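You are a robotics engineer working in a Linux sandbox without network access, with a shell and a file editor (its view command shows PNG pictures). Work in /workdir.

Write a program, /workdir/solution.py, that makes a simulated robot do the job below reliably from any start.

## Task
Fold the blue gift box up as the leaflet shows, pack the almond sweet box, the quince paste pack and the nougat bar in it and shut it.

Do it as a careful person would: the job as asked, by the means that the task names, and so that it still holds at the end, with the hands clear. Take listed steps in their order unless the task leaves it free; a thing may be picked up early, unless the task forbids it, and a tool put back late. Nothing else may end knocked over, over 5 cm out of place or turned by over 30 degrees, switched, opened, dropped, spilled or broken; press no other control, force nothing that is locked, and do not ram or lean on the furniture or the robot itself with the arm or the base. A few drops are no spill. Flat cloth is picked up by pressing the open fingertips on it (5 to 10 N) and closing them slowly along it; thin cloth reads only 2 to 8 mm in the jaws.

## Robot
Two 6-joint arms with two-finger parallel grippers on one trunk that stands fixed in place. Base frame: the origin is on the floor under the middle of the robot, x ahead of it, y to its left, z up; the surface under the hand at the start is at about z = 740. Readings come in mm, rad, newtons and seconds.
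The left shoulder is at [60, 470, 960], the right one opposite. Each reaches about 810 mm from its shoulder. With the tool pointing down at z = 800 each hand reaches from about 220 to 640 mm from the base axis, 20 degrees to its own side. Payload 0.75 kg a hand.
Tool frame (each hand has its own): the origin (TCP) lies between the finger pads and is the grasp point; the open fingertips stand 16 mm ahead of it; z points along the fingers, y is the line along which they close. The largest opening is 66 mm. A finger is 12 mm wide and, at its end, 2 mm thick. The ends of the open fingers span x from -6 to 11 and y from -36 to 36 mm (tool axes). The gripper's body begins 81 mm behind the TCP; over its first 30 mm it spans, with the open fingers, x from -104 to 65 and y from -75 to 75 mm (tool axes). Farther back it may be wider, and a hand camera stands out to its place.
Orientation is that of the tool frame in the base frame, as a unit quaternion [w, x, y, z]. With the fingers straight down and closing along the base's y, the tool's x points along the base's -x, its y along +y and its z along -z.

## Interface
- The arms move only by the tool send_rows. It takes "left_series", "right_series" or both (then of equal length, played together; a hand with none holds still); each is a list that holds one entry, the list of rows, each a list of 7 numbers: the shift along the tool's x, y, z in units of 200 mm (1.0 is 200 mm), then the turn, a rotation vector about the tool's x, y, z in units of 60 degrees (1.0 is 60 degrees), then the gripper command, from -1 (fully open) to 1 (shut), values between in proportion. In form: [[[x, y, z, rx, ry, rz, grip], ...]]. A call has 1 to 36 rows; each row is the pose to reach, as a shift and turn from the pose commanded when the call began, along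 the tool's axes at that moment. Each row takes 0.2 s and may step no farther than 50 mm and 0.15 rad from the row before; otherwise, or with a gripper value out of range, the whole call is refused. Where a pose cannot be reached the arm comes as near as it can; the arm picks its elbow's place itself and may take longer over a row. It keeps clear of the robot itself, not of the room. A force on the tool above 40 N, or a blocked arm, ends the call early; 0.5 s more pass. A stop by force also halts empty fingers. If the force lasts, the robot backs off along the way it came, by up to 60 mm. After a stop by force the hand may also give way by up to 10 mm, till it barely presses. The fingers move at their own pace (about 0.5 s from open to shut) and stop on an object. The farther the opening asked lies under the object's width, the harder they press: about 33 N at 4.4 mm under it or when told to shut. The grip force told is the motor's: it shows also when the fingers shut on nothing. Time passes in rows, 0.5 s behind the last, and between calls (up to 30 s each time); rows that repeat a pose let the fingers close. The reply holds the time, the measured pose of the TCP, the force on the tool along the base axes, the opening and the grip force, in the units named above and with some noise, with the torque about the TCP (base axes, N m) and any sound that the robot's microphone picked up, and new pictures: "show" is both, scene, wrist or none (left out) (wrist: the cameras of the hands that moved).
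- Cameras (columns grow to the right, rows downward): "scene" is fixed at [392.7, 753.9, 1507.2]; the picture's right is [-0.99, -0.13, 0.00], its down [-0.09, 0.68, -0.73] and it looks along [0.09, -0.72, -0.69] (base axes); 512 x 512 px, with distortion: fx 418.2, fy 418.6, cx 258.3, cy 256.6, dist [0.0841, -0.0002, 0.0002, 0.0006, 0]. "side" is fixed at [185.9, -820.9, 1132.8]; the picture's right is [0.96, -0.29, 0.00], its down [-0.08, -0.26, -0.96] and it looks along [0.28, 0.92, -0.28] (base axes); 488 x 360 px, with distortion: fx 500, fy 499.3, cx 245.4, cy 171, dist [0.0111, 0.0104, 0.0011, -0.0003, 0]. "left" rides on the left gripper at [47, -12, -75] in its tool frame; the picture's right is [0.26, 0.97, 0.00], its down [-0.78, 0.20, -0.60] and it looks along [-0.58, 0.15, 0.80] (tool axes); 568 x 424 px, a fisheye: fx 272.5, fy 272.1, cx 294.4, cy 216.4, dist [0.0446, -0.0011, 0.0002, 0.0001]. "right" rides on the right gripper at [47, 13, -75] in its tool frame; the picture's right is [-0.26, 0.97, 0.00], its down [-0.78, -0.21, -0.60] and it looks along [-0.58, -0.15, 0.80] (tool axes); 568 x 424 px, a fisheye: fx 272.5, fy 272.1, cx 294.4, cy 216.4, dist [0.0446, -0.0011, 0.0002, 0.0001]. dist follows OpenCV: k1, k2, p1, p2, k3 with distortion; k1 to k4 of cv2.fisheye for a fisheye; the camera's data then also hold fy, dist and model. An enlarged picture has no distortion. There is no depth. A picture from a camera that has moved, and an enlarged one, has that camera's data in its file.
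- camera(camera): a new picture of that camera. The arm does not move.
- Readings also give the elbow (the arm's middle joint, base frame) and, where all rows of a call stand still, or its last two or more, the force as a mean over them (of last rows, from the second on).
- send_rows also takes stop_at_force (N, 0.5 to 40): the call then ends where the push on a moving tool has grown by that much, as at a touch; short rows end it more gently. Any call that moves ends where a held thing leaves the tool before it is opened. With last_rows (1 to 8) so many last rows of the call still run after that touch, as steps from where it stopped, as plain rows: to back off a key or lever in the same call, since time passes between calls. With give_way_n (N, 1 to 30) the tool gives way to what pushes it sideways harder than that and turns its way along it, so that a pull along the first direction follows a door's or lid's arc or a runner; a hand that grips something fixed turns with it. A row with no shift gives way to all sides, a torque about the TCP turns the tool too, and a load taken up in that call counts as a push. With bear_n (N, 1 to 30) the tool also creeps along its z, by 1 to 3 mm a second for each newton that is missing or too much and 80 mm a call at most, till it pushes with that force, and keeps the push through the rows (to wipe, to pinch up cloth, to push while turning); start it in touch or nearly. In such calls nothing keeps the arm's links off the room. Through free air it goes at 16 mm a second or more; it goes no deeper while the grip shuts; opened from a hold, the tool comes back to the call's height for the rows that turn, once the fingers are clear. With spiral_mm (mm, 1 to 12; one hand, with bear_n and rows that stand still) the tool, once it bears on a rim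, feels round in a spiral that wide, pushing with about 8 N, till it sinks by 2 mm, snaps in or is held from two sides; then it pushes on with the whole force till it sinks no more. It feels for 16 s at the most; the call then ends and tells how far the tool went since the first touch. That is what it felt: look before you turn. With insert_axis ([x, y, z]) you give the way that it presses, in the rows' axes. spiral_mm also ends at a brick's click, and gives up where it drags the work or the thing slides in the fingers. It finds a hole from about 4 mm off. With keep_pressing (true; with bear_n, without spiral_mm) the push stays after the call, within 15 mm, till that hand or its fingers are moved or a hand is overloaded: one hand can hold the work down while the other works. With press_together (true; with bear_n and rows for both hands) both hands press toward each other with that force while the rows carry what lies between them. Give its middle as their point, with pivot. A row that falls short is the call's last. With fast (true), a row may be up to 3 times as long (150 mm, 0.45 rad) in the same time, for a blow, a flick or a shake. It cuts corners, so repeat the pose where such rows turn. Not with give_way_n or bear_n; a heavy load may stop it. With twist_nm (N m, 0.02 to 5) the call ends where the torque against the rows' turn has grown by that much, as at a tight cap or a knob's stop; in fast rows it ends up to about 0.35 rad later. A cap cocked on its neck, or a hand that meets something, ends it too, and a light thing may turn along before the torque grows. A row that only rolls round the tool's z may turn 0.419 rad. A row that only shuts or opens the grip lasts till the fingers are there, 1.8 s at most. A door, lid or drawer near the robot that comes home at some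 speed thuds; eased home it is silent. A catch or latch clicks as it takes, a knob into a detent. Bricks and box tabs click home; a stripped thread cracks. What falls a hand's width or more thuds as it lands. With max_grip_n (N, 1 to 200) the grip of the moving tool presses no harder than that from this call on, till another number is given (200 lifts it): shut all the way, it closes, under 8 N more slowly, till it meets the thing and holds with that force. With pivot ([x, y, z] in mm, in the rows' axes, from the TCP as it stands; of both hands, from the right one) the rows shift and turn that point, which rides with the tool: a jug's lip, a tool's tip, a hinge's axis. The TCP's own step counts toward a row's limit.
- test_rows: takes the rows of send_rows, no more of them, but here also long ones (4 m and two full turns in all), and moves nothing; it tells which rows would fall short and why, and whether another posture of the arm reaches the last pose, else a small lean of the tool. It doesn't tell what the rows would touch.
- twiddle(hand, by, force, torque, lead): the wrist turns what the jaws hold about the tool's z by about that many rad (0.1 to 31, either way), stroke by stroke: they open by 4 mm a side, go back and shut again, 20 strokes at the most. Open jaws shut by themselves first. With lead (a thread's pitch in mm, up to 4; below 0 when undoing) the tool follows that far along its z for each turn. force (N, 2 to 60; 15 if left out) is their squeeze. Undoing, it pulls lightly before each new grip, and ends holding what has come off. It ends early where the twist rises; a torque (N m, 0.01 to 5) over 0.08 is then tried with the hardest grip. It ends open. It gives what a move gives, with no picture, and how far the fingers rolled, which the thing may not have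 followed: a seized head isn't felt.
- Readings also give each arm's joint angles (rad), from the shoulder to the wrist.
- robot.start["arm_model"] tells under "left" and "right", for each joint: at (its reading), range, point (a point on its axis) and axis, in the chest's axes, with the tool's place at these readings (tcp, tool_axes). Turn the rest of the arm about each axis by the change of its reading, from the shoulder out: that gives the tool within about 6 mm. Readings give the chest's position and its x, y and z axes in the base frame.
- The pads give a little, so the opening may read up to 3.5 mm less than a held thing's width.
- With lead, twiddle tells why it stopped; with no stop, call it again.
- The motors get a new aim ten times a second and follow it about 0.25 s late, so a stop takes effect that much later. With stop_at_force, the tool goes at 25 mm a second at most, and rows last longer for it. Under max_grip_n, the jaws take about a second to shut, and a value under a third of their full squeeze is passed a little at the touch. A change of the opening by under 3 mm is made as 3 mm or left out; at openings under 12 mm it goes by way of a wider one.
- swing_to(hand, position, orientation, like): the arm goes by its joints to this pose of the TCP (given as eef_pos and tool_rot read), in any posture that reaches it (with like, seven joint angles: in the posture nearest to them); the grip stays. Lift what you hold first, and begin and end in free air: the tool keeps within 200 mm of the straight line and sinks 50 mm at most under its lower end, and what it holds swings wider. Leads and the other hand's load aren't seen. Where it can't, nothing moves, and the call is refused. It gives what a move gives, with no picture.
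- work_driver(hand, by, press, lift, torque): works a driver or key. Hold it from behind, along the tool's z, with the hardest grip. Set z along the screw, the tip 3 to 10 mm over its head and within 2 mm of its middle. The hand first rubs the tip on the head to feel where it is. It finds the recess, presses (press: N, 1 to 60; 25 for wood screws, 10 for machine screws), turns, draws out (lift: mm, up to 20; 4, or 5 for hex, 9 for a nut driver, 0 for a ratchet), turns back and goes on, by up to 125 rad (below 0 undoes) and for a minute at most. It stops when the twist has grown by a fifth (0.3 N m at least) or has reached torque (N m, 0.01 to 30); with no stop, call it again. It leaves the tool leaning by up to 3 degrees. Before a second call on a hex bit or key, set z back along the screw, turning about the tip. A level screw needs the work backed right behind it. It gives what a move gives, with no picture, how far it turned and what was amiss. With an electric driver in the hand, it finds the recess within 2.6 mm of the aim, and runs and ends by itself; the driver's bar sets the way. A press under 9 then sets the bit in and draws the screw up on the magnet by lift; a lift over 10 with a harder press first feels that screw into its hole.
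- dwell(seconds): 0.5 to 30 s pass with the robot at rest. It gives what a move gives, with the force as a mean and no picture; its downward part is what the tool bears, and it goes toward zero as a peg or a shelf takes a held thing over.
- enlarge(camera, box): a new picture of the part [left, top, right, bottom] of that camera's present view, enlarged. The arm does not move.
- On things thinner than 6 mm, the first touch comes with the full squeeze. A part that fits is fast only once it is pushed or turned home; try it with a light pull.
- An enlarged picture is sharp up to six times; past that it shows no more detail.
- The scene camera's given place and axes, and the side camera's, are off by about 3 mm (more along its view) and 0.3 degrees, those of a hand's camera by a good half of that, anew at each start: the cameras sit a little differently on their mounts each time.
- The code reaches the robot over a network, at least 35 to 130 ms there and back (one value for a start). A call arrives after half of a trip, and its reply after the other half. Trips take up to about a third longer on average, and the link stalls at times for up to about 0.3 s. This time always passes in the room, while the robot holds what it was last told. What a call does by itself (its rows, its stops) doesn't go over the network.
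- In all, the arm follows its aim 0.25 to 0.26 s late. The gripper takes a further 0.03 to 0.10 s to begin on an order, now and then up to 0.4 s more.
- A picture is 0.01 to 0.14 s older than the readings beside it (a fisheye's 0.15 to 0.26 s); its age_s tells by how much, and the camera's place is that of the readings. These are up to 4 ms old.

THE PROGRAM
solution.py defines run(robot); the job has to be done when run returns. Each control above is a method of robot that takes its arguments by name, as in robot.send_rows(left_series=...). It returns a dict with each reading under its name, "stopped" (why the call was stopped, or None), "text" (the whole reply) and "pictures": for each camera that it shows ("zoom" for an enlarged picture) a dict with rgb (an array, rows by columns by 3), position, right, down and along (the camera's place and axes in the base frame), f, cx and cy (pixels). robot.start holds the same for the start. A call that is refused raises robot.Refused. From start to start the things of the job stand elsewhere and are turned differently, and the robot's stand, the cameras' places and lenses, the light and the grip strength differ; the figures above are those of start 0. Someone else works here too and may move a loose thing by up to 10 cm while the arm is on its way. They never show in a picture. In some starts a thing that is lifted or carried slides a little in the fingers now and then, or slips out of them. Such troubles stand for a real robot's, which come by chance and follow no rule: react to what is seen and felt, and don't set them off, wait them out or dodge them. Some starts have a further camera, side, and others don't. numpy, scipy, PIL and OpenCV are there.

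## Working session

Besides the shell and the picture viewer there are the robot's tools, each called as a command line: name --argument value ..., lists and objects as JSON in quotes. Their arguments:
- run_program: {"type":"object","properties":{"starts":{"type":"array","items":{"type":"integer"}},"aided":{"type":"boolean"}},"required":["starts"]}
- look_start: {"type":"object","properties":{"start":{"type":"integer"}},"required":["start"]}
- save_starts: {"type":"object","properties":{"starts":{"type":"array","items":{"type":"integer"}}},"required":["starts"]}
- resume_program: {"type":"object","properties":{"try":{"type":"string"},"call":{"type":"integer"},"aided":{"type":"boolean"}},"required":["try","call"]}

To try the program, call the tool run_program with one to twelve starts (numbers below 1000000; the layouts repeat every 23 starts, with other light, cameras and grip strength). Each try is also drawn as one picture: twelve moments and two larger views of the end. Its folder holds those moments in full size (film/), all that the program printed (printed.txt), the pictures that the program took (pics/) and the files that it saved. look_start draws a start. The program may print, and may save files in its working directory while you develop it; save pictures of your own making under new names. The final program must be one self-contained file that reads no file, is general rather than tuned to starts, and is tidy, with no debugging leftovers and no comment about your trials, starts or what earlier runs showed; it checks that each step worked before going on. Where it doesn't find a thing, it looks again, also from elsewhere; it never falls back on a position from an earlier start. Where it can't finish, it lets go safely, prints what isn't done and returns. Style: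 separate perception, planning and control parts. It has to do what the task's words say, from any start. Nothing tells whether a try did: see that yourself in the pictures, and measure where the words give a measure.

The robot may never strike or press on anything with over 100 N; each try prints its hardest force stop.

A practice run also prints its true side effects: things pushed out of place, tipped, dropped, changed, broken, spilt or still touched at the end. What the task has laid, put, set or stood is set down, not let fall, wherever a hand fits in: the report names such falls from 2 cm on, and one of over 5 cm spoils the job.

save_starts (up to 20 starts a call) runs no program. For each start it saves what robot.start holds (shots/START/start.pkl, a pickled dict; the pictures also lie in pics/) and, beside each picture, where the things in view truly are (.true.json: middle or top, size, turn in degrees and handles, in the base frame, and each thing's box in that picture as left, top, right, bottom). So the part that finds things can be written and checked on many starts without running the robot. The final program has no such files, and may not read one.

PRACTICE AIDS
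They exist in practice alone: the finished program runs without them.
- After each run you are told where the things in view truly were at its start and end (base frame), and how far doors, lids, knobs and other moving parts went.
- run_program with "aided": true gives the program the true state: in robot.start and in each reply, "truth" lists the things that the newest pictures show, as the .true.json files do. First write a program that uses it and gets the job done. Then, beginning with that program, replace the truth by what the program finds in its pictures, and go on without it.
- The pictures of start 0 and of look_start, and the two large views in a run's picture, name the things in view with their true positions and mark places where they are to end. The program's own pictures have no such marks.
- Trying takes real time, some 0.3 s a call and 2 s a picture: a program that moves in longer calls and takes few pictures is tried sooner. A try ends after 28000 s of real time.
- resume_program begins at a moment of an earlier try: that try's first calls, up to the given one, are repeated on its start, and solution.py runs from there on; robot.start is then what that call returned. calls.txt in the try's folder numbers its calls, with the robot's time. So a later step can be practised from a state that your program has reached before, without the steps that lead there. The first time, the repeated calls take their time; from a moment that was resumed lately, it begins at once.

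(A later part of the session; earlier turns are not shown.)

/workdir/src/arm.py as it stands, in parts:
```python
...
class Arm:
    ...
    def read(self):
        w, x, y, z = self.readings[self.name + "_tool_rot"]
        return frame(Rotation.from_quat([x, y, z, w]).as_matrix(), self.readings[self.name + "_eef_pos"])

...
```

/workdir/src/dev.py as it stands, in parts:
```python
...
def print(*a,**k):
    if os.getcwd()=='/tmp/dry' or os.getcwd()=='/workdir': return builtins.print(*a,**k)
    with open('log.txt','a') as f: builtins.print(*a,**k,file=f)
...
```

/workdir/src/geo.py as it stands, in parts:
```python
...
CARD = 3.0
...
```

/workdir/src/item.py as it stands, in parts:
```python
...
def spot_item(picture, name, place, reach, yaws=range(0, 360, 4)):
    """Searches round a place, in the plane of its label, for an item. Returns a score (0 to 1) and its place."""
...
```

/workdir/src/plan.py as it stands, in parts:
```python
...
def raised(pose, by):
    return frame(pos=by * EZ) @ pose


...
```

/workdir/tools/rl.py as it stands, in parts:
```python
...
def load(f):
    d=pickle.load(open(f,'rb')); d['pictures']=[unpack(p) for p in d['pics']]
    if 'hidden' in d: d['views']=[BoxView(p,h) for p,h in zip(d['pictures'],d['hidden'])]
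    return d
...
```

```bash
cd /workdir; cat src/see.py src/track.py
```

```text
# ---------------------------------------------------------------- perception: the flat blank
def blueness(rgb):
    return rgb[..., 2].astype(np.float32) - rgb[..., 0]


def finger_corners(gap, side):
    """Corners of one finger in the tool frame."""
    return np.array([(sx * x + (2.6 if z > 0 else 0), side * (gap / 2 + y), z) for sx in (1, -1)
                     for x, thick, z in ((6, 2, 16), (23, 24, -35), (27, 25, -48), (27, 25, -72))
                     for y in (0, thick)], float)


def fill_hull(mask, picture, corners, value=1):
    """Paints the outline of a convex body."""
    steps = np.linspace(0, 1, 6)[:, None, None, None]
    pts = (corners[:, None] * steps + corners[None] * (1 - steps)).reshape(-1, 3)
    px = np.clip(picture.project(pts), -2000, 2000)
    cv2.fillConvexPoly(mask, cv2.convexHull(px.round().astype(np.int32)), value)


def finger_mask(picture, margin=21):
    """1 where the camera's own fingers may be."""
    mask = np.zeros(picture.rgb.shape[:2], np.uint8)
    for side in (1, -1):
        fill_hull(mask, picture, apply(picture.tool, finger_corners(picture.gap, side)))
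    return cv2.dilate(mask, np.ones((margin, margin), np.uint8)).astype(np.float32)


def draw_blank(pose, scale, size):
    """The blank from above, in a square picture that has x along its columns."""
    image = np.zeros((size, size), np.uint8)
    for _, _, _, outline in PANELS.values():
        pts = (outline @ pose[:2, :2].T + pose[:2, 3]) / scale + size // 2
        cv2.fillPoly(image, [(16 * pts).round().astype(np.int32)], 1, shift=4)
    return image


def edge_points(outline, step):
    """Points along a polygon, with its outward normals there."""
    after = np.roll(outline, -1, axis=0)
    sign = np.sign(np.sum(outline[:, 0] * after[:, 1] - outline[:, 1] * after[:, 0]))
    for a, b in zip(outline, after):
        length = np.linalg.norm(b - a)
        n = max(1, int(length / step))
        for s in (np.arange(n) + 0.5) / n if length > 5 else ():
            yield a + s * (b - a), sign * np.array([b[1] - a[1], a[0] - b[0]]) / length


def blank_edges():
    """Points on the cut edges of the flat blank's upper face, and the normals there."""
    image = draw_blank(np.eye(4), 0.5, 1200)
    points, normals = [], []
    for _, _, _, outline in PANELS.values():
        for p, n in edge_points(outline, 4):
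            x, y = (2 * (p + np.outer((1, 2, 3.5), n)) + 600).round().astype(int).T
            on_tab = abs(p[1]) > 219 and 16 < abs(p[0]) < 43
            if not on_tab and not image[y, x].any():
                points.append([*p, CARD])
                normals.append([*n, 0])
    for su in (1, -1):
        for sv in (1, -1):
            for u in np.linspace(20, 39.4, 6):
                points += [[su * u, sv * 79.7, CARD], [su * u, sv * 84.3, CARD]]
                normals += [[0, sv, 0], [0, -sv, 0]]
    return np.array(points), np.array(normals, float)


BLANK_POINTS, BLANK_NORMALS = blank_edges()


def spot_blank(picture):
    """Roughly where the flat blank lies, and how much of it shows there (0 to 1)."""
    scale, half, corner = 5.0, 62, np.array([-150.0, -550.0])
    x, y = np.meshgrid(corner[0] + scale * np.arange(230), corner[1] + scale * np.arange(290))
    px = picture.project(np.stack([x, y, np.full_like(x, TABLE_Z)], -1))
    seen = picture.holds(px) & (picture.sample(finger_mask(picture), px) < 0.5)
    blue = picture.sample(blueness(picture.rgb), px)
    evidence = (np.clip((blue - 10) / 25, -1, 1) * seen).astype(np.float32)
    best = (-1, None)
    for yaw in range(-180, 180, 3):
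        shape = draw_blank(on_table(0, 0, yaw), scale, 2 * half + 1)
        template = 2.0 * shape - cv2.dilate(shape, np.ones((9, 9), np.uint8))
        _, score, _, at = cv2.minMaxLoc(cv2.matchTemplate(evidence, template.astype(np.float32), cv2.TM_CCORR))
        if score / np.abs(template).sum() > best[0]:
            best = (score / np.abs(template).sum(), on_table(*(corner + scale * (np.array(at) + half)), yaw))
    return best[1], best[0]


def twist(x):
    """A small motion: three shifts (mm) and three turns (hundredths of a radian)."""
    return frame(rot_of(x[3:] / 100), x[:3])


def blue_borders(picture, blue, hidden, px, normals, reach):
    """How far along each normal the nearest end of blue lies, and whether there is one."""
    t = np.arange(-reach - 3, reach + 3.01, 0.5)
    lines = px[:, None] + t[:, None] * normals[:, None]
    value = np.clip(picture.sample(blue, lines), 0, None)
    hid = picture.sample(hidden, lines) > 0.01
    over = value[:, 6:] - value[:, :-6] / 2
    ends = (value[:, :-12] > 25) & (over[:, :-6] >= 0) & (over[:, 1:-5] < 0) & ~hid[:, 12:] & ~hid[:, :-12]
    i, k = np.arange(len(px)), np.argmin(np.where(ends, np.abs(t[6:-6]), np.inf), axis=1)
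    part = over[i, k] / np.maximum(over[i, k] - over[i, k + 1], 1e-6)
    return t[6:-6][k] + 0.5 * np.clip(part, 0, 1), ends[i, k] & picture.holds(px, 6)


def fit_blank(picture, guess):
    """The blank's pose as the camera sees it, that pose's weight, and the share of edges that fit."""
    blue, hidden, seen = blueness(picture.rgb), finger_mask(picture), inv(picture.pose) @ guess
    for reach in (30, 24, 18, 12, 8, 5, 3, 3, 2):
        px = picture.pixels(apply(seen, BLANK_POINTS))
        along = picture.pixels(apply(seen, BLANK_POINTS + 0.5 * np.cross(EZ, BLANK_NORMALS))) - px
        normals = along[:, ::-1] * [-1, 1] / np.linalg.norm(along, axis=1)[:, None]
        away, found = blue_borders(picture, blue, hidden, px, normals, reach)
        if found.sum() < 40:
            return seen, np.zeros((6, 6)), 0.0
        points, target, n = BLANK_POINTS[found], (px + away[:, None] * normals)[found], normals[found]

        def misfit(x):
            return ((picture.pixels(apply(twist(x) @ seen, points)) - target) * n).sum(1)

        for _ in range(4):
            r = misfit(np.zeros(6))
            jac = np.stack([(misfit(0.01 * e) - r) / 0.01 for e in np.eye(6)], 1)
            w = (1 + (r / max(0.5, reach / 4)) ** 2) ** -2
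            weight = jac.T @ (jac * w[:, None])
            seen = twist(-np.linalg.solve(weight + 0.05 * reach * np.eye(6), jac.T @ (w * r))) @ seen
    showing = picture.holds(px, 6) & (picture.sample(hidden, px[None])[0] < 0.01)
    return seen, weight, (np.abs(r) < 1).sum() / max(showing.sum(), 120)


def finger_tips(hand):
    """The corners of the open fingers that stand out in that hand's picture (tool frame)."""
    return np.array([[8.1, 33 * SIDE[hand], 15.3], [8.9, -33 * SIDE[hand], 13.7]])


def find_tips(pictures):
    """The pixels of finger_tips in pictures taken by one open hand."""
    image = np.median([p.rgb.max(-1) for p in pictures], axis=0).astype(np.uint8)
    first, r, out = pictures[0], 24, []
    for tip in finger_tips(first.hand):
        x, y = first.project(apply(first.tool, tip)).round().astype(int)
        patch = cv2.resize(image[y - r:y + r + 1, x - r:x + r + 1], None, fx=4, fy=4, interpolation=cv2.INTER_CUBIC)
        dark = cv2.threshold(patch, 0, 1, cv2.THRESH_BINARY_INV + cv2.THRESH_OTSU)[1]
        _, labels, stats, _ = cv2.connectedComponentsWithStats(
            cv2.morphologyEx(dark, cv2.MORPH_OPEN, np.ones((5, 5), np.uint8)))
        rows, cols = np.nonzero(labels == 1 + np.argmax(stats[1:, 4]))
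        ahead = -0.6 * np.sign(tip[1]) * cols - rows
        end = ahead > ahead.max() - 3
        out.append(np.array([cols[end].mean(), rows[end].mean()]) / 4 - 0.375 + [x - r, y - r])
    return np.array(out)


def calibrate(arms, views):
    """Fits the arms' joint offsets and camera mounts to views (picture, the blank as seen, weight).

    Returns the blank's place, and how far each view disagrees with it.
    """
    spread = np.r_[np.radians([1, 0.5, 0.5, 2.5, 2.5, 3]), 1.2, 1.2, 1.2, 0.3, 0.3, 0.3]
    roots = [np.linalg.cholesky(np.linalg.inv(4 * np.linalg.inv(weight) + 0.02 * np.eye(6))).T for _, _, weight in views]
    taken = {hand: [picture for picture, _, _ in views if picture.hand == hand] for hand in HANDS}
    tips = {hand: find_tips(pictures) for hand, pictures in taken.items()}

    def own(x):
        return dict(zip(HANDS, x[:24].reshape(2, 12) * spread))

    def errors(x):
        for (picture, seen, _), root in zip(views, roots):
            p = own(x)[picture.hand]
            camera = arms[picture.hand].camera_pose(picture.q, picture.given, p[:6], twist(p[6:]))
            e = inv(camera) @ on_table(*x[24:]) @ inv(seen)
            yield root @ np.r_[e[:3, 3], 100 * vec_of(e[:3, :3])]

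    def misfit(x):
        out = [x[:24], *errors(x)]
        for hand, p in own(x).items():
            px = taken[hand][0].pixels(apply(inv(arms[hand].camera @ twist(p[6:])), finger_tips(hand)))
            out.append((px - tips[hand]).ravel() / 0.6)
        return np.concatenate(out)

    first = views[0][0].pose @ views[0][1]
    x = np.r_[np.zeros(24), first[:2, 3], yaw_of(first)]
    for loss in ("linear", "cauchy"):
        x = least_squares(misfit, x, loss=loss, f_scale=3.0, max_nfev=30).x
    for hand, p in own(x).items():
        arms[hand].recalibrate(p[:6], twist(p[6:]))
    return on_table(*x[24:]), [np.linalg.norm(e) for e in errors(x)]


# ---------------------------------------------------------------- perception: the box at any stage
def panel_rings():
    """For each panel: points round its outline, the outward normals of the sides between them,
    and which of those sides are cut (and so show the brown core of the card)."""
    rings = []
    for name, (parent, point, axis, outline) in PANELS.items():
        ring = np.vstack([np.linspace(a, b, int(np.linalg.norm(b - a) / 18) + 2)[:-1]
                          for a, b in zip(outline, np.roll(outline, -1, axis=0))])
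        sides = np.roll(ring, -1, axis=0) - ring
        middles = ring + sides / 2
        normals = sides[:, ::-1] * [1, -1]
        normals *= np.sign(np.sum(normals * (middles - ring.mean(0))))
        cut = np.ones(len(ring), bool)
        for other, (above, at, along, _) in PANELS.items():
            if above == name or (other == name and parent):
                cut &= np.abs((middles - at[:2]) @ np.cross(EZ, along)[:2]) > 0.6
        rings.append((np.vstack([np.c_[ring, np.full(len(ring), z)] for z in (0, CARD)]), normals, cut))
    return rings


RINGS = panel_rings()
SLOTS = np.array([[(su * u, sv * v, CARD) for u, v in ((17.7, 79.7), (41.7, 79.7), (41.7, 84.3), (17.7, 84.3))]
                  for su in (1, -1) for sv in (1, -1)])


def back_to_front(places, corners, pixels):
    """The order in which to paint the panels, given in the camera's frame."""
    normals = np.array([m[:3, 2] for m in places])
    offsets = np.array([m[:3, 2] @ apply(m, CARD / 2 * EZ) for m in places])
    heights = [(points @ normals.T - offsets) * -np.sign(offsets) for points in corners]
    behind, before = np.array([h.max(0) < 3.5 for h in heights]), np.array([h.min(0) > -3.5 for h in heights])
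    low, high = np.array([p.min(0) for p in pixels]), np.array([p.max(0) for p in pixels])
    hides = ~behind & ~before.T & ((low[:, None] < high) & (high[:, None] > low)).all(2)
    left, order = list(range(len(places))), []
    while left:
        order.append(left.pop(int(np.argmin(hides[np.ix_(left, left)].sum(1)))))
    return order


def blue_share(rgb):
    """From 0 to 1: how surely each pixel shows the box's blue, in any light."""
    return np.clip((blueness(rgb) / (20.0 + rgb[..., 2] + rgb[..., 0]) + 0.02) / 0.18, 0, 1).astype(np.float32)


class BoxView:
    """A picture from a hand, to be compared with drawings of the box. hidden are convex bodies in the way."""

    def __init__(self, picture, hidden=()):
        self.picture, self.blue = picture, blue_share(picture.rgb)
        covered = finger_mask(picture)
        for corners in hidden:
            if apply(inv(picture.pose), corners)[:, 2].min() > 10:
                fill_hull(covered, picture, corners)
        grid = np.stack(np.meshgrid(*map(np.arange, picture.size)), -1)
        light = cv2.GaussianBlur(picture.rgb.max(-1).astype(np.float32), (5, 5), 1)
        self.clear = ((covered < 0.5) & picture.holds(grid)) * np.clip((light - 10) / 14, 0, 1)

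    def draw(self, box, angles, zoom):
        """1 where the box would show its blue."""
        base = inv(self.picture.pose) @ box
        places = [base @ m for m in fold(angles).values()]
        corners = [apply(m, ring) for m, (ring, _, _) in zip(places, RINGS)] + [apply(base, SLOTS.reshape(-1, 3))]
        pixels = (16 * ((self.picture.pixels(np.vstack(corners)) + 0.5) * zoom - 0.5)).round().astype(np.int32)
        pixels = np.split(pixels, np.cumsum([len(c) for c in corners[:-1]]))
        image = np.zeros((self.picture.size[::-1] * zoom).astype(int), np.uint8)
        for k in back_to_front(places, corners[:-1], pixels[:-1]):
            (ring, normals, cut), eye = RINGS[k], inv(places[k])[:3, 3]
            under, over = pixels[k].reshape(2, -1, 2)
            after = np.arange(1, len(cut) + 1) % len(cut)
            sides = np.stack([under, under[after], over[after], over], 1)
            facing = ((eye[:2] - ring[:len(cut), :2]) * normals).sum(1) > 0
            for chosen, value in ((facing & ~cut, 255), (facing & cut, 0)):
                if chosen.any():
                    cv2.fillPoly(image, sides[chosen], value, shift=4)
            if abs(eye[2] - CARD / 2) > CARD:
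                cv2.fillPoly(image, [over if eye[2] > 0 else under], 255, shift=4)
            if k == 0:
                cv2.fillPoly(image, pixels[-1].reshape(-1, 4, 2), 0, shift=4)
        return image

    def misfit(self, box, angles, shrink):
        """Drawing less picture, at 1 / shrink of the picture's size."""
        zoom = 2 if shrink < 3 else 1
        drawn = cv2.resize(self.draw(box, angles, zoom), tuple(self.picture.size), interpolation=cv2.INTER_AREA)
        error = (drawn.astype(np.float32) / 255 - self.blue) * self.clear
        return cv2.GaussianBlur(cv2.resize(error, None, fx=1 / shrink, fy=1 / shrink, interpolation=cv2.INTER_AREA),
                                (5, 5), 0.8).ravel() * shrink

    def agreement(self, box, angles):
        """The share of blue, drawn or seen near the drawing, that is both; and the drawn area in pixels."""
        drawn = self.draw(box, angles, 1) / np.float32(255)
        near = cv2.dilate(drawn, np.ones((25, 25), np.uint8)) * self.clear
        return ((np.minimum(drawn, self.blue) * near).sum() / (1 + (np.maximum(drawn, self.blue) * near).sum()),
                (drawn * self.clear).sum())


def disagreement(views, box, angles, shrink=2):
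    return sum(np.square(view.misfit(box, angles, shrink)).sum() for view in views)


def refine_box(views, box, angles, free, shrinks=(8, 8, 4, 4, 4, 2, 2, 2), firm=0.01):
    """Fits the box's place and the angles of the free creases; firm is the cost of changing them."""
    def state(x):
        return box @ frame(rot_of(np.radians(x[2] / 2) * EZ), [x[0], x[1], 0]), {
            **angles, **{name: angles.get(name, 0) + 1.5 * d for name, d in zip(free, x[3:])}}

    def misfit(x, shrink):
        return np.concatenate([view.misfit(*state(x), shrink) for view in views])

    def slope(x, r, axis, shrink):
        """Of the misfit along one axis, from a step that moves no edge farther than it is blurred."""
        for step in (0.4 + shrink / 4) * np.array([1, 0.4, 0.16]):
            change = misfit(x + step * axis, shrink) - r
            if np.abs(change).max() < 0.4 * shrink:
                break
        return change / step

    x = np.zeros(3 + len(free))
    prior = np.r_[np.full(3, firm), np.full(len(free), 0.25 + min(firm, 1))]
    for shrink in shrinks:
        r = misfit(x, shrink)
        jac = np.stack([slope(x, r, axis, shrink) for axis in np.eye(len(x))], 1)
        moving = jac.any(1)
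        jac = jac[moving]
        change = -np.linalg.solve(jac.T @ jac + np.diag(prior + 0.3), jac.T @ r[moving] + prior * x)
        x = min((x + s * change for s in (0, 0.5, 1.2, 2.5)),
                key=lambda y: np.square(misfit(y, shrink)).sum() + prior @ y ** 2)
    return state(x)


def search_box(views, box, angles):
    """The likeliest place of a box that has been pushed aside."""
    points = box_points(np.eye(4), angles)[::2]
    shifts = np.mgrid[-140:141:10, -140:141:10, 0:1].reshape(3, -1).T
    maps = [cv2.blur((2 * view.blue - 1.3) * view.clear, (9, 9)) for view in views]
    options = []
    for yaw in range(-60, 61, 6):
        turned = box @ turn(EZ, yaw)
        score = 0
        for view, image in zip(views, maps):
            px = view.picture.project(apply(turned, points) + shifts[:, None])
            score = score + (view.picture.sample(image, px) * view.picture.holds(px)).sum(1)
        options += [frame(pos=shifts[k]) @ turned for k in np.argsort(score)[-3:]]
    return min(options, key=lambda place: disagreement(views, place, angles, 8))


def track_box(views, box, angles, free, before, held=False):
    """The box's place and angles, and how well they explain the views (0 to 1).

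    before gives other angles for some creases: those that they still have if the last step failed.
    held says that a hand has kept the box in its place.
    """
    doubts = [{name: angle} for name, angle in before.items()] + [before] * (len(before) > 1)
    # With all walls up, little of the outline tells a shift of the box from a tilt of its lid.
    firm = 0.01 if angles["left outer"] < 78 else 25 if held else 12

    def agreement(state):
        shares, areas = np.array([view.agreement(*state) for view in views]).T
        return shares @ areas / (1 + areas.sum())

    def resolved(place, found, margin):
        """Tries the doubtful creases at all angles; leaving the expected ones has to pay by margin."""
        for doubt in doubts[::-1]:
            span = max(10, *(abs(doubt[name] - angles[name]) for name in doubt))
            options = [{**found, **{name: angles[name] + s * (doubt[name] - angles[name]) for name in doubt}}
                       for s in np.arange(-21, span + 10, 3) / span]
            found = min([found] + options, key=lambda option: disagreement(views, place, option)
                        + margin * min(1, max(abs(option[name] - angles[name]) for name in doubt) / 30))
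        return found

    def fitted(place):
        place, _ = refine_box(views, place, angles, [], (8, 8, 4, 4), firm)
        return refine_box(views, place, resolved(place, angles, 60), free, firm=firm)

    place, found = fitted(box)
    if agreement((place, found)) < 0.96:
        other = fitted(search_box(views, box, angles))
        if disagreement(views, *other) + 30 * firm < disagreement(views, place, found):
            place, found = other
    best = refine_box(views, place, resolved(place, found, 12), free, (4, 4, 2, 2), firm)
    return *best, agreement(best)
```

```bash
cd /workdir; tail -30 runs/071_start3/log.txt | cut -c1-200; echo; cat tools/dry.py
```

```text
   down [ -8.  -87.4  13.1] [-5.5  3.9 28.2]
#399 372,217,157 0.97  e(-4 0 -1) back=88 RI=98
#411 370,219,157 0.98  e(-1 -0 0) RI=86(+8)
== 3 t=868
#430 400,133,-13 0.93  e(2 -1 1) RO=90 RR=93
#455 404,127,-13 0.94  e(2 -2 1) front=90 LBE=84
#471 403,128,-13 0.94  e(1 -2 0) LFE=92
#484 403,130,-13 0.96  e(1 1 0) LO=41(-6)
#498 402,129,-13 0.96  e(1 0 0) LI=27(-8) LO=51
   pinch 10.9
   ! 504 heard: click, click
   down [ 4.1 87.2  5.4] [-3.7  1.  18.7]
#511 401,130,-13 0.98  e(0 -0 -0) LI=98 LO=90 LR=81
#523 400,130,-13 0.98  e(-1 -1 0) LI=86 LR=94
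== 4 t=1144
#546 338,114,49 0.98  e(1 1 -0) LBE=90
   far a 0.67
   item a 0.74 1.00
   item a 0.80 1.00
   item a 0.61 0.82
   item a 0.38 0.07
   items [('a', 2.0, -38.0, 12.0, 0, 0), ('q', -185.0, -191.0, 21.0, -77, 0), ('n', -258.0, -217.0, 22.0, -66, 0)]
#579 338,114,49 0.91  e(2 1 -0) 
   far a 0.33
   far a 0.34
   far a 0.38
   far a 0.33
   far a 0.34
   far a 0.39
TROUBLE the right arm does not reach where it has to go

"""kinematic dry run of solution.py (dev only): reach, limits, table/platform/hand clearance"""
import pickle,sys,os,base64,inspect
exec(open('/workdir/tools/srch.py').read())
from scipy.spatial import cKDTree
ns={'__name__':'sol'}; exec(compile(open('/workdir/solution.py').read(),'solution.py','exec'),ns)
class Mock:
    class Refused(Exception): pass
    def __init__(s):
        s.start=dict(ST); s.t=0; s.n=0
        if ns.get('STATE'):
            _,st,arms,start,rd=pickle.loads(base64.b64decode(ns['STATE'])); s.start.update(rd); s.start.update({k:v for k,v in start.items() if k!='pictures'}); s.off={h:arms[h]['offset'] for h in HANDS}
        else: s.off={h:np.zeros(6) for h in HANDS}
        s.ch={h:Chain(s.start['arm_model'][h],np.array(s.start['chest position'])) for h in HANDS}
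        s.q={h:np.array(s.start[h+'_joint angles'])[[0,1,3,4,5,6]] for h in HANDS}; s.cmd={h:s.ch[h].pose(s.q[h]) for h in HANDS}; s.gap={h:66 for h in HANDS}
        s.start.pop('truth',None); s.key=None; s.board=float(os.environ.get('BOARD',10))
    def out(s):
        o={'time_s':s.t,'stopped':None,'text':'','pictures':ST['pictures']}
        for h in HANDS:
            P=s.ch[h].pose(s.q[h]); o[h+'_eef_pos']=P[:3,3]; o[h+'_tool_rot']=np.roll(Rotation.from_matrix(P[:3,:3]).as_quat(),1)
            o[h+'_joint angles']=np.insert(s.q[h],2,0); o[h+'_finger_gap']=s.gap[h]; o[h+'_wrist_force']=[0,0,0]; o[h+'_grasp_force']=0
        return o
    def body(s,h):
        P,pts,_=s.ch[h].links(s.q[h]+s.off[h]); G={k:apply(P,v[::3]) for k,v in parts(s.gap[h],h).items()}
        G['fore']=np.array([pts[2]*a+pts[4]*(1-a) for a in np.linspace(0,1,15)]); return G
    def send_rows(s,**kw):
        s.n+=1; bad={}
        def flag(k,v):
            bad[k]=min(bad.get(k,1e9),v)
        for h in HANDS:
            if h+'_series' not in kw: continue
            rows=kw[h+'_series'][0]; assert len(rows)<=36; base=s.cmd[h]; o=s.body('left' if h=='right' else 'right'); tr={k:cKDTree(v) for k,v in o.items()}
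            for r in rows:
                P=base@frame(rot_of(np.array(r[3:6])*np.pi/3),np.array(r[:3])*200); q=s.ch[h].solve(P,s.q[h]); s.gap[h]=max(2,(1-r[6])*33)
                if not s.ch[h].reaches(P,q): flag(h+' UNREACH q%s'%np.degrees(q).round(-1).astype(int),0)
                if np.abs(q-s.q[h]).max()>.45: flag(h+' jump J5=%d'%np.degrees(q[4]).round(-1),-np.degrees(np.abs(q-s.q[h]).max()))
                s.q[h]=q; s.cmd[h]=P; s.t+=.2
                for k,X in s.body(h).items():
                    rr=32 if k=='fore' else 0
                    if k[:2] not in('f+','f-') and X[:,2].min()-rr<752: flag(f'{h} {k}/table',X[:,2].min()-rr-740)
                    d=np.hypot(np.maximum(X[:,0]-PLAT[0],0),np.maximum(X[:,2]-PLAT[1],0)).min()-rr
                    if d<25: flag(f'{h} {k}/plat',d)
                    j=ns['JOB']
                    if k[:2] not in('f+','f-'):
                        key=str(j.angles)
                        if s.key!=key: s.key,s.tree=key,cloud([j.angles]) if any(abs(a)>3 for a in j.angles.values()) else None
                        if s.tree is not None:
                            d,i=s.tree.query(apply(inv(j.box),X)); i=i[d.argmin()]; d=d.min()-rr
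                            if d<10: flag(f'{h} {k}/{CLOUDN[i]}',d)
                    d=np.hypot(np.maximum(X[:,1]-s.board,0),np.maximum(X[:,2]-772,0)).min()
                    if d<8: flag(f'{h} {k}/board',d)
                    for k2,t in tr.items():
                        d=t.query(X)[0].min()-rr-(32 if k2=='fore' else 0)
                        if d<25: flag(f'{h} {k}/other {k2}',d)
        s.t+=.5
        if bad: print('   DRY',[f.function+':%d'%(f.lineno-f.frame.f_code.co_firstlineno) for f in inspect.stack(0) if f.function not in('send_rows','send','move','g','run','<module>','shift','travel','call','approach','fly')][:2],' | '.join(f'{k} {v:.0f}' for k,v in list(bad.items())[:5]))
        return s.out()
    def __getattr__(s,k): return lambda **kw: s.out()
os.makedirs('/tmp/dry',exist_ok=True); os.chdir('/tmp/dry')
ns['STIFFNESS']=ns['STIFFNESS']*(1 if '-k' in sys.argv else 1e6)
ns['sync']=lambda j,**k:None
def _look(j):
    if j.holder is j.left: j.let_go()
    for g in list(ns['box_views'](j.left.chain,j.right.goal,j.box,j.angles))[:int(os.environ.get('VIEWS',2))]: j.fly(j.left,g,gap=66)
    j.seen=dict(j.angles)
ns['Hands'].look=_look; ns['Hands'].glance=lambda *a,**k:None; ns['record']=lambda *a,**k:None
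def _survey(j): j.box=on_table(377,130,0); return True
ns['Steps'].survey=_survey
_pr=ns['Steps'].press_rim
def _press(j,s): _pr(j,s); j.link.clicks+=1
ns['Steps'].press_rim=_press
_take=ns['Arm'].jaws
ns['Steps'].holds=lambda j,n:True
def _spot(p,name,place,*a,**k):
    j=ns['JOB']; return 0.9,ns['true_item'](j,name)[0]
ns['spot_item']=_spot
ns['locate_item']=lambda p,name,g,*a,**k:g[0]
if '-v' not in sys.argv: ns['say']=lambda j,arm,tag='',*a,**k:print(tag,end='; ')
if 'OFF' in os.environ:
    off=np.array(eval(os.environ['OFF']))
    for k,v in ns['STATIONS'].items(): v[-1]=tuple(np.array(v[-1])+off)
LOG=[]
if 'LOG' in os.environ:
    _mv=ns['Arm'].move
    def mv(self,goals,*a,**k):
        G=[goals] if isinstance(goals,np.ndarray) else list(goals); fs=[f.function for f in inspect.stack(0)][1:]; j=ns['JOB']
        if not {'_look','park','find','drag'}&set(fs):
            if 'fly' in fs: G=G[-1:]
            B=j.box
            if 'slide' in fs[:1]: G=G[-1:]; B=ns['levelled'](G[0]@inv(inspect.stack(0)[1].frame.f_locals['hold']))
            name=[f for f in fs if f not in('move','fly','approach','through','settle','lift_off','take','release','lead_box','make_room','let_go')][0]
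            st=min(ns['STATIONS'],key=lambda n:apart(B,on_table(*ns['STATIONS'][n][-1])))
            for g in G[::2]+G[-1:]:
                if np.linalg.norm((inv(B)@g)[:2,3])<(150 if name=='pack' else 900): LOG.append((st,self.name,name,inv(B)@g))
        return _mv(self,goals,*a,**k)
    ns['Arm'].move=mv
if 'FORCE' in os.environ:
    K=np.array([80,180,180,60,80,30])*1e3; _lead=ns['Arm'].lead
    def lead(self,poses,pushes):
        out,lag=_lead(self,poses,pushes); q=self.q; F=[]
        for P,C,push in zip(poses,out,pushes):
            q=self.chain.solve(P,q); qc=self.chain.solve(C,q); _,pts,ax=self.chain.links(q)
            F.append(np.linalg.solve(np.hstack([np.cross(ax,P[:3,3]-pts),ax]),K*(qc-q))[:3]+push)
        n=np.linalg.norm(F,axis=1); i=n.argmax()
        if n[i]>float(os.environ['FORCE']): print('FORCE',[f.function+':%d'%(f.lineno-f.frame.f_code.co_firstlineno) for f in inspect.stack(0) if f.function not in('lead','move','through')][:2],self.name,'row',i,'of',len(n),F[i].round(),round(n[i]),'push',np.round(pushes[i]))
        return out,lag
    ns['Arm'].lead=lead
import atexit; atexit.register(lambda: LOG and pickle.dump(LOG,open('/tmp/log.pkl','wb')))
m=Mock(); ns['run'](m); print('\ntime',m.t)
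```

```bash
cd /workdir; cat runs/071_start0/log.txt | cut -c1-200; ls runs/071_start0 | head -30; nproc; free -g
```

```text
views 14 [3.8 2.3 1.  3.  1.6 2.5 1.  2.2 1.7 3.3 4.3 1.7 4.4 3.4] [375.4 131.7] 0.4
#51 375,132,1 0.99 G [-1.7  2.3 -0. ] e(-0 0 -0) 
== 0 t=99
#70 348,255,3 0.99  e(-1 -0 0) 
#89 348,257,3 0.99  e(-1 0 0) LI=21
#107 348,258,3 0.99  e(-1 0 0) RI=22
#126 372,166,75 0.98  e(-1 0 0) 
#145 379,163,87 0.99  e(-1 0 -0) 
#163 378,162,88 0.98  e(-0 0 0) front=22
#182 378,162,88 0.98  e(-1 -0 0) tuck=23
== 1 t=317
#205 378,164,87 0.98  e(-1 1 -0) front=91 LFE=-29
#222 386,103,90 0.98  e(-0 0 0) 
#253 381,112,90 0.97  e(1 -1 0) back=93 LBE=-43 lid=-33 RBE=-43(+12) tuck=10
== 2 t=486
#269 366,219,159 0.98  e(2 0 0) RFE=-28(-8)
#292 364,221,159 0.96  e(4 -1 0) back=82 LI=21(+14) RBE=89(-83) RFE=-28(+27)
#307 365,219,158 0.96  e(2 -0 0) LI=21(+9)
#323 366,219,158 0.98  e(2 -0 -0) front=83 RFE=86
#337 366,219,158 0.98  e(1 -1 0) 
#351 367,219,158 0.98  e(0 -1 -0) 
   pinch 9.0
   ! 359 heard: click, click
   down [ -5.1 -85.5   4.3] [ 3.5 -1.3 10.1]
#366 369,218,158 0.98  e(-2 0 0) back=88 front=88 RI=99(-5)
#377 368,219,158 0.98  e(-1 -0 0) RI=86(+8)
== 3 t=805
#396 403,133,-14 0.93  e(2 -1 0) RO=90 RR=93
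#419 406,129,-15 0.94  e(2 -1 1) LBE=85
#435 405,129,-15 0.95  e(1 -1 0) LFE=91(-6)
#449 405,130,-15 0.96  e(1 0 0) LO=41
#463 405,130,-15 0.95  e(2 0 1) LI=29(-5) LO=51
   pinch 8.5
   ! 471 heard: click, click
   down [10.3 86.8 18.1] [-6.   4.3 31.2]
#478 406,132,-14 0.96  e(1 0 0) LI=99 LO=90 LR=80
#490 405,133,-14 0.96  e(1 1 1) LI=86 LR=93
== 4 t=1088
#511 339,110,50 0.98  e(2 -0 -0) LBE=90
   far a 0.64
   item a 0.65 0.89
   item a 0.80 0.96
   item a 0.72 0.90
   item a 0.48 0.71
   items [('a', 5.0, -35.0, 12.0, 0, 0), ('q', -110.0, -326.0, 21.0, -5, 0), ('n', -112.0, -247.0, 22.0, 5, 0)]
#545 339,111,50 0.98  e(2 -1 -0) 
   far q 0.68
   item q 0.55 0.84
   item q 0.71 0.93
   item q 0.63 1.00
   item q 0.64 0.99
   items [('a', 5.0, -35.0, 12.0, 0, 0), ('q', 7.0, 41.0, 12.0, 0, 0), ('n', -112.0, -247.0, 22.0, 5, 0)]
#578 339,111,50 0.97  e(2 -0 -0) 
   far n 0.37
   far n 0.62
   item n 0.54 0.82
   item n 0.52 0.85
   item n 0.65 0.89
   item n 0.45 0.77
   items [('a', 4.0, -36.0, 12.0, 1, 0), ('q', -1.0, 41.0, 12.0, 1, 0), ('n', 2.0, 3.0, 21.0, 1, 35)]
#614 340,113,50 0.97  e(2 0 0) 
== 5 t=1290
#633 340,105,-12 0.96  e(1 0 0) 
#668 341,106,-11 0.96  e(2 -1 -0) RW=96
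#691 341,106,-11 0.98  e(1 -1 0) 
#715 342,105,-11 0.97  e(2 -2 0) 
== 6 t=1530
#724 through:2 l [ 87.1 -14.1 189.2] F [ 8 -5  1] g60/0.1 dB [-2  2  0]  back=91 LW=96 lid=-15 RI=88 tuck=69
#725 through:2 l [ 42.6 -14.8 169.6] F [ 7 -4  3] g60/0.3 dB [-2  2  0]  lid=5 tuck=87
#726 through:2 l [ 25.5 -14.9 151. ] F [ 4 -4  3] g48/0.9 dB [-2  2  0]  front=90 lid=14 tuck=111
#727 through:2 l [ 22.5 -14.8 138.8] F [-7  3  4] g41/1.5 dB [-2  2  0]  lid=18 tuck=130
#728 through:2 l [ -5.9 -10.4 113.7] F [ 6 -5  0] g39/2.6 dB [-4  5  0]  lid=37 RFE=90
#729 through:2 l [-15.1 -10.4 100.3] F [ 3 -3  1] g39/2.3 dB [-4  5  0]  lid=49
#730 through:2 l [-21.7 -10.9  87.1] F [-1  1  5] g39/2.8 dB [-3  4  0]  lid=61
#731 through:2 l [-35.1 -13.6  82. ] F [ 1 -1  0] g66/0.5 dB [-4  2  0]  lid=63 tuck=105
#732 through:2 l [-44.7 -14.1  59. ] F [-3  4  3] g66/0.3 dB [-5  1  0]  lid=89 tuck=91
#733 shut_lid:28 l [-44.9 -14.2  56.1] F [0 2 8] g66/0.4 dB [-5  1  0]  lid=91 tuck=88
#735 shut_lid:30 l [-48.6 -13.2 106.3] F [ 0  0 -3] g66/0.0 dB [-5  2  0]  
#747 337,108,-11 0.90x4  e(-1 -0 0) 
== 7 t=1618
calls.txt
film
film.png
glance_0054.pkl
glance_0073.pkl
glance_0092.pkl
glance_0110.pkl
glance_0129.pkl
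glance_0148.pkl
glance_0166.pkl
glance_0185.pkl
glance_0208.pkl
glance_0226.pkl
glance_0256.pkl
glance_0273.pkl
glance_0382.pkl
glance_0400.pkl
glance_0498.pkl
glance_0529.pkl
glance_0563.pkl
glance_0599.pkl
glance_0618.pkl
glance_0636.pkl
glance_0672.pkl
glance_0722.pkl
item_0498.pkl
item_0515.pkl
item_0518.pkl
item_0521.pkl
item_0527.pkl
2
               total        used        free      shared  buff/cache   available
Mem:               3           0           3           0           0           3
Swap:              0           0           0
```

```bash
cd /workdir; ls runs/071_start3 | grep -E 'item|look' | tail -22; cat tools/it0.py; cat tools/lib.py | head -30; cat tools/rl.py; cat tools/mont.py
```

```text
look_0202.pkl
look_0225.pkl
look_0241.pkl
look_0272.pkl
look_0288.pkl
look_0311.pkl
look_0327.pkl
look_0340.pkl
look_0355.pkl
look_0370.pkl
look_0384.pkl
look_0399.pkl
look_0411.pkl
look_0430.pkl
look_0455.pkl
look_0471.pkl
look_0484.pkl
look_0498.pkl
look_0511.pkl
look_0523.pkl
look_0546.pkl
look_0579.pkl
exec(open('/workdir/tools/rl.py').read().split("if __name__")[0])
import json
from multiprocessing import Pool
cv2.setNumThreads(1)
def prep(n):
    S=pickle.load(open(f'/workdir/shots/{n}/start.pkl','rb')); p=Picture(S['pictures']['right']); w,x,y,z=S['right_tool_rot']
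    p.tool=frame(Rotation.from_quat([x,y,z,w]).as_matrix(),S['right_eef_pos']); p.gap=66
    d=json.load(open(f'/workdir/shots/{n}/pics/000_right.true.json')); T={t['name']:t for t in (d if isinstance(d,list) else d['things'])}
    M={k:frame(pos=[0,0,12])@on_table(*T[k]['centre'][:2],T[k]['yaw']) for k in ITEMS if k in T and 'box' in T[k]}; P=p.pose.copy(); rel=inv(P)@p.tool
    key='box'
    def res(x):
        p.pose=P@twist(x); o=[x[:3]/6,x[3:]/20]
        for k,m in M.items():
            px=p.project(apply(m,item_corners(k))); b=np.r_[px.min(0),px.max(0)]; o.append(np.clip(b,0,[568,424]*2)-T[k][key])
        return np.concatenate(o)
    res(least_squares(res,np.zeros(6)).x); p.tool=p.pose@rel
    return p,M
def one(n):
    p,M=prep(n); out=''
    for name in ITEMS:
        s,q=spot_item(p,name,frame(pos=[450,-210,752]),230); _,sh=fit_item(p,name,q)
        if name not in M: out+=f' | x {s:.2f} {sh:.2f}'+' '*22; continue
        m=M[name]; px=p.project(apply(m,item_corners(name)))
        vis=p.holds(px,5).all() and (p.sample(finger_mask(p,5),px[None])<.5).all()
        t=np.median(label_maps(p,m@frame(pos=[0,0,18]),10)[1].reshape(-1,2),0)
        e=np.linalg.norm((q-m)[:2,3]); out+=f' | {"V" if vis else "-"} {s:.2f} {sh:.2f} e{e:4.0f} y{wrap(yaw_of(q)-yaw_of(m)):4.0f} t{spot_item(p,name,m,6,(-4,0,4,176,180,184))[0]:.2f}'
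    return f'{n:2d}'+out
if __name__=='__main__':
    t=time.time(); print('\n'.join(Pool(2).map(one,range(23)))); print(time.time()-t)
"""exec the parts into one namespace + clearance model (dev only)"""
import os,pickle
for _f in ('geo','see','track','item','arm','plan'):
    if os.path.exists(f'/workdir/src/{_f}.py'): exec(compile(open(f'/workdir/src/{_f}.py').read(),_f,'exec'))
np.set_printoptions(precision=1,suppress=True,linewidth=200)
ST=pickle.load(open('/workdir/shots/0/start.pkl','rb'))
CH={h:Chain(ST['arm_model'][h],np.array([0,0,960.])) for h in HANDS}
def _box(x,y,z,d=6):
    g=[np.linspace(a,b,max(2,int((b-a)/d)+1)) for a,b in(x,y,z)]; P=np.stack(np.meshgrid(*g),-1).reshape(-1,3)
    return P[((P==P.min(0))|(P==P.max(0))).any(1)]
def _finger():
    P=[]
    for z in np.arange(16,-73,-3.):
        w=np.interp(z,[-72,-48,16],[27,27,6]); t=np.interp(z,[-72,-35,16],[25,24,1.8])
        c=np.interp(z,[-48,16],[0,2.6])
        for x in np.linspace(-w,w,max(3,int(w/2))): P+=[(x+c,0,z),(x+c,t,z)]
        for y in np.linspace(0,t,max(2,int(t/4))): P+=[(w+c,y,z),(c-w,y,z)]
    return np.array(P)
_F=_finger(); _a=np.linspace(0,6.28,20)
_W=np.array([(36*np.cos(a),36*np.sin(a),z) for a in _a for z in np.arange(-96,-240,-10)])
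def parts(gap,hand):
    s=SIDE[hand]; cy=(-25,0) if s>0 else (0,25)
    return {'f+':_F+[0,gap/2,0],'f-':_F*[1,-1,1]-[0,gap/2,0],'rail':_box((-22,22),(-76,76),(-96,-72)),'cam':_box((35,58),cy,(-95,-72)),'hous':_box((-125,-70),(-22,22),(-135,-90)),'wrist':_W}
def poly_d(o,P):
    a=o; b=np.roll(o,-1,0); d=b-a; t=np.clip(((P[:,None]-a)*d).sum(-1)/np.maximum((d*d).sum(-1),1e-9),0,1)
    dist=np.linalg.norm(P[:,None]-a-t[...,None]*d,axis=-1).min(1)
    c=((a[:,1]>P[:,None,1])!=(b[:,1]>P[:,None,1]))&(P[:,None,0]<a[:,0]+(P[:,None,1]-a[:,1])*d[:,0]/np.where(d[:,1]==0,1e-9,d[:,1]))
    return np.where(c.sum(1)%2==1,0,dist)
def short(n): return ''.join(w[0] for w in n.split()).upper() if ' ' in n else n
def clear(hand,P,gap,angles,B,other=None,lim=12):
"""replay of recorded looks"""
import sys,glob,time
exec(open('/workdir/tools/lib.py').read())
def unpack(d):
    p=Picture.__new__(Picture); p.__dict__.update(d); p.rgb=cv2.imdecode(np.frombuffer(d['rgb'],np.uint8),1); return p
def load(f):
    d=pickle.load(open(f,'rb')); d['pictures']=[unpack(p) for p in d['pics']]
    if 'hidden' in d: d['views']=[BoxView(p,h) for p,h in zip(d['pictures'],d['hidden'])]
    return d
def overlay(v,box,angles):
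    im=v.picture.rgb[...,::-1].copy(); dr=v.draw(box,angles,1); e=cv2.morphologyEx(dr,cv2.MORPH_GRADIENT,np.ones((2,2),np.uint8))>0
    im[v.clear<.5]//=2; im[e]=(0,0,255); return im
def errs(d,out):
    b,a,s=out; e=inv(d['box'])@b; A={k:v for k,v in d['true'].items() if k in PANELS}
    return 'e(%.0f %.0f %.0f) %.3f '%(*e[:2,3],yaw_of(e),s)+' '.join(f'{short(k)}{a[k]-v:+.0f}' for k,v in A.items() if abs(a[k]-v)>5 and not k.endswith('rim'))
if __name__=='__main__':
    d=load(sys.argv[1]); A={**d['args'][1],**{k:v for k,v in d['true'].items() if k in PANELS}}
    print('args',np.r_[d['args'][0][:2,3],yaw_of(d['args'][0])],{short(k):round(v) for k,v in d['args'][1].items() if abs(v)>1},d['args'][3]); print('true',np.r_[d['box'][:2,3],yaw_of(d['box'])],{short(k):round(v) for k,v in d['true'].items() if abs(v)>1})
    t=time.time(); d['out']=track_box(d['views'],*d['args']); print(time.time()-t)
    print(errs(d,d['out']),'dis',disagreement(d['views'],*d['out'][:2]),'true',disagreement(d['views'],d['box'],A))
    r=refine_box(d['views'],d['box'],A,d['args'][2]); print('from truth',errs(d,(*r,0)),disagreement(d['views'],*r))
    cv2.imwrite('/workdir/view/m.png',np.vstack([np.hstack([overlay(v,*s) for v in d['views'][:2]]) for s in(d['out'][:2],r)]))
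import sys, cv2, numpy as np
def mont(files, cols, out, scale=1.0, label=True):
    ims=[cv2.imread(f) for f in files]
    ims=[(i if i is not None else np.zeros((100,100,3),np.uint8)) for i in ims]
    h=max(i.shape[0] for i in ims); w=max(i.shape[1] for i in ims)
    rows=(len(ims)+cols-1)//cols
    M=np.zeros((rows*h,cols*w,3),np.uint8)
    for k,(i,f) in enumerate(zip(ims,files)):
        i=i.copy()
        if label: cv2.putText(i,f[-32:],(3,14),0,0.45,(0,255,255),1)
        M[(k//cols)*h:(k//cols)*h+i.shape[0],(k%cols)*w:(k%cols)*w+i.shape[1]]=i
    if scale!=1: M=cv2.resize(M,None,fx=scale,fy=scale,interpolation=cv2.INTER_AREA if scale<1 else cv2.INTER_CUBIC)
    cv2.imwrite(out,M)
if __name__=='__main__':
    mont(sys.argv[4:],int(sys.argv[2]),sys.argv[1],float(sys.argv[3]))
```

```bash
cd /workdir; ls runs/071_start3 | grep -E 'item_05[4-9]'; cat > /tmp/a.py <<'E'
exec(open('/workdir/tools/rl.py').read().split("if __name__")[0])
note=print
import glob
fs=sorted(glob.glob('runs/071_start3/item_05[4-9]*.pkl'))
ims=[]
for f in fs[3:6]:
    d=load(f); ims.append(d['pictures'][0].rgb[...,::-1]); print(f)
d=load('runs/071_start3/look_0579.pkl')
for p in d['pictures']:
    ims.append(p.rgb[...,::-1]); print(spot_item(p,'almond sweet box',raised(d['out'][0],CARD),70)[0])
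ims=ims[:1]+ims[1:2]+ims[-2:]
cv2.imwrite('view/m.png',np.vstack([np.hstack(ims[:2]),np.hstack(ims[2:])]))
E
python3 /tmp/a.py
```

```text
item_0550.pkl
item_0553.pkl
item_0556.pkl
item_0563.pkl
item_0565.pkl
item_0572.pkl
item_0583.pkl
item_0586.pkl
item_0589.pkl
item_0592.pkl
item_0595.pkl
item_0598.pkl
runs/071_start3/item_0563.pkl
runs/071_start3/item_0565.pkl
runs/071_start3/item_0572.pkl
0.47982877492904663
0.47033578157424927
```

View /workdir/view/m.png

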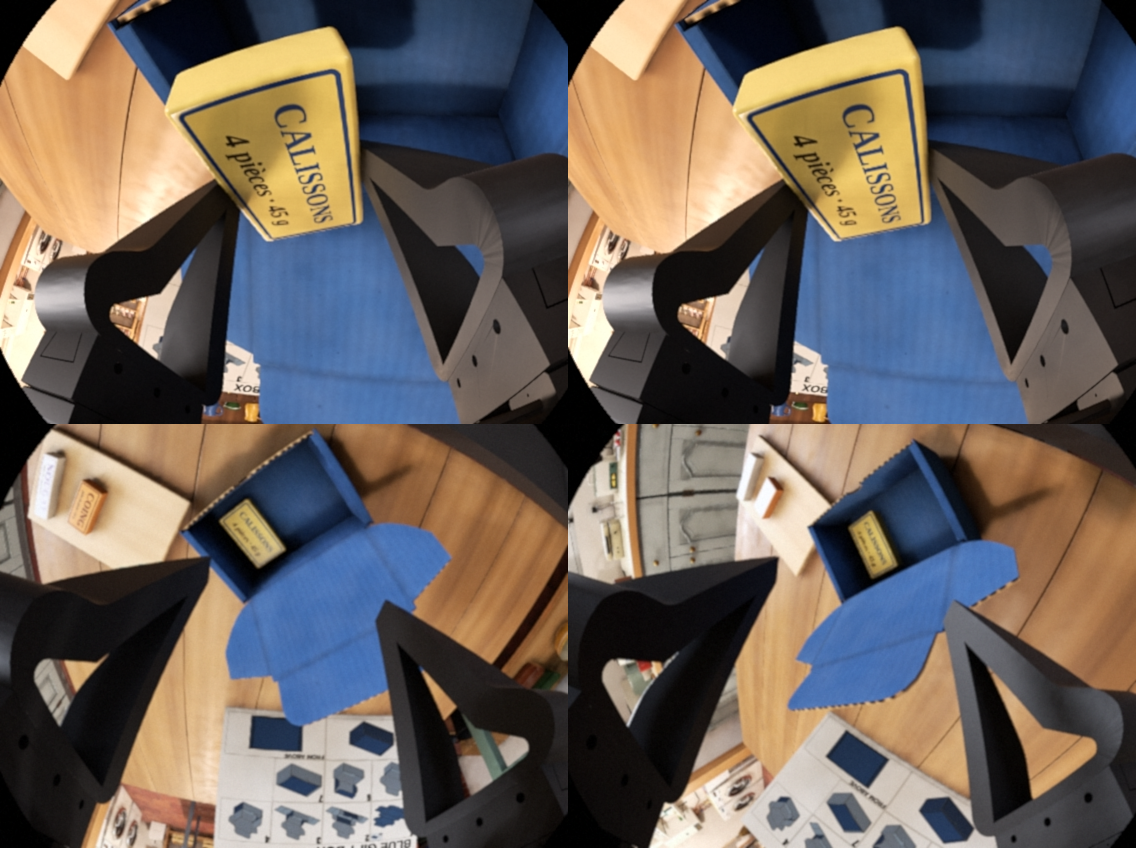

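```bash
cd /workdir; cat > /tmp/a.py <<'E'
exec(open('/workdir/tools/rl.py').read().split("if __name__")[0])
note=print
import glob
ims=[]
for f in ['runs/071_start3/item_0572.pkl']+[sorted(glob.glob('runs/071_start0/item_05*.pkl'))[k] for k in (5,11)]+[sorted(glob.glob('runs/071_start0/item_06*.pkl'))[-1]]:
    d=load(f); ims.append(d['pictures'][0].rgb[...,::-1]); print(f)
cv2.imwrite('view/m.png',np.vstack([np.hstack(ims[:2]),np.hstack(ims[2:])]))
E
python3 /tmp/a.py; grep -h -B1 'items' runs/071_start*/log.txt | grep 'item ' 
```

```text
runs/071_start3/item_0572.pkl
runs/071_start0/item_0538.pkl
runs/071_start0/item_0571.pkl
runs/071_start0/item_0607.pkl
   item a 0.48 0.71
   item q 0.64 0.99
   item n 0.45 0.77
   item a 0.38 0.59
   item q 0.66 0.97
   item n 0.50 0.76
   item a 0.43 0.69
   item q 0.65 0.97
   item n 0.56 0.97
   item a 0.38 0.07
   item a 0.49 0.64
   item q 0.61 0.99
   item n 0.61 0.91
   item a 0.40 0.40
   item q 0.62 1.00
   item n 0.49 0.69
```

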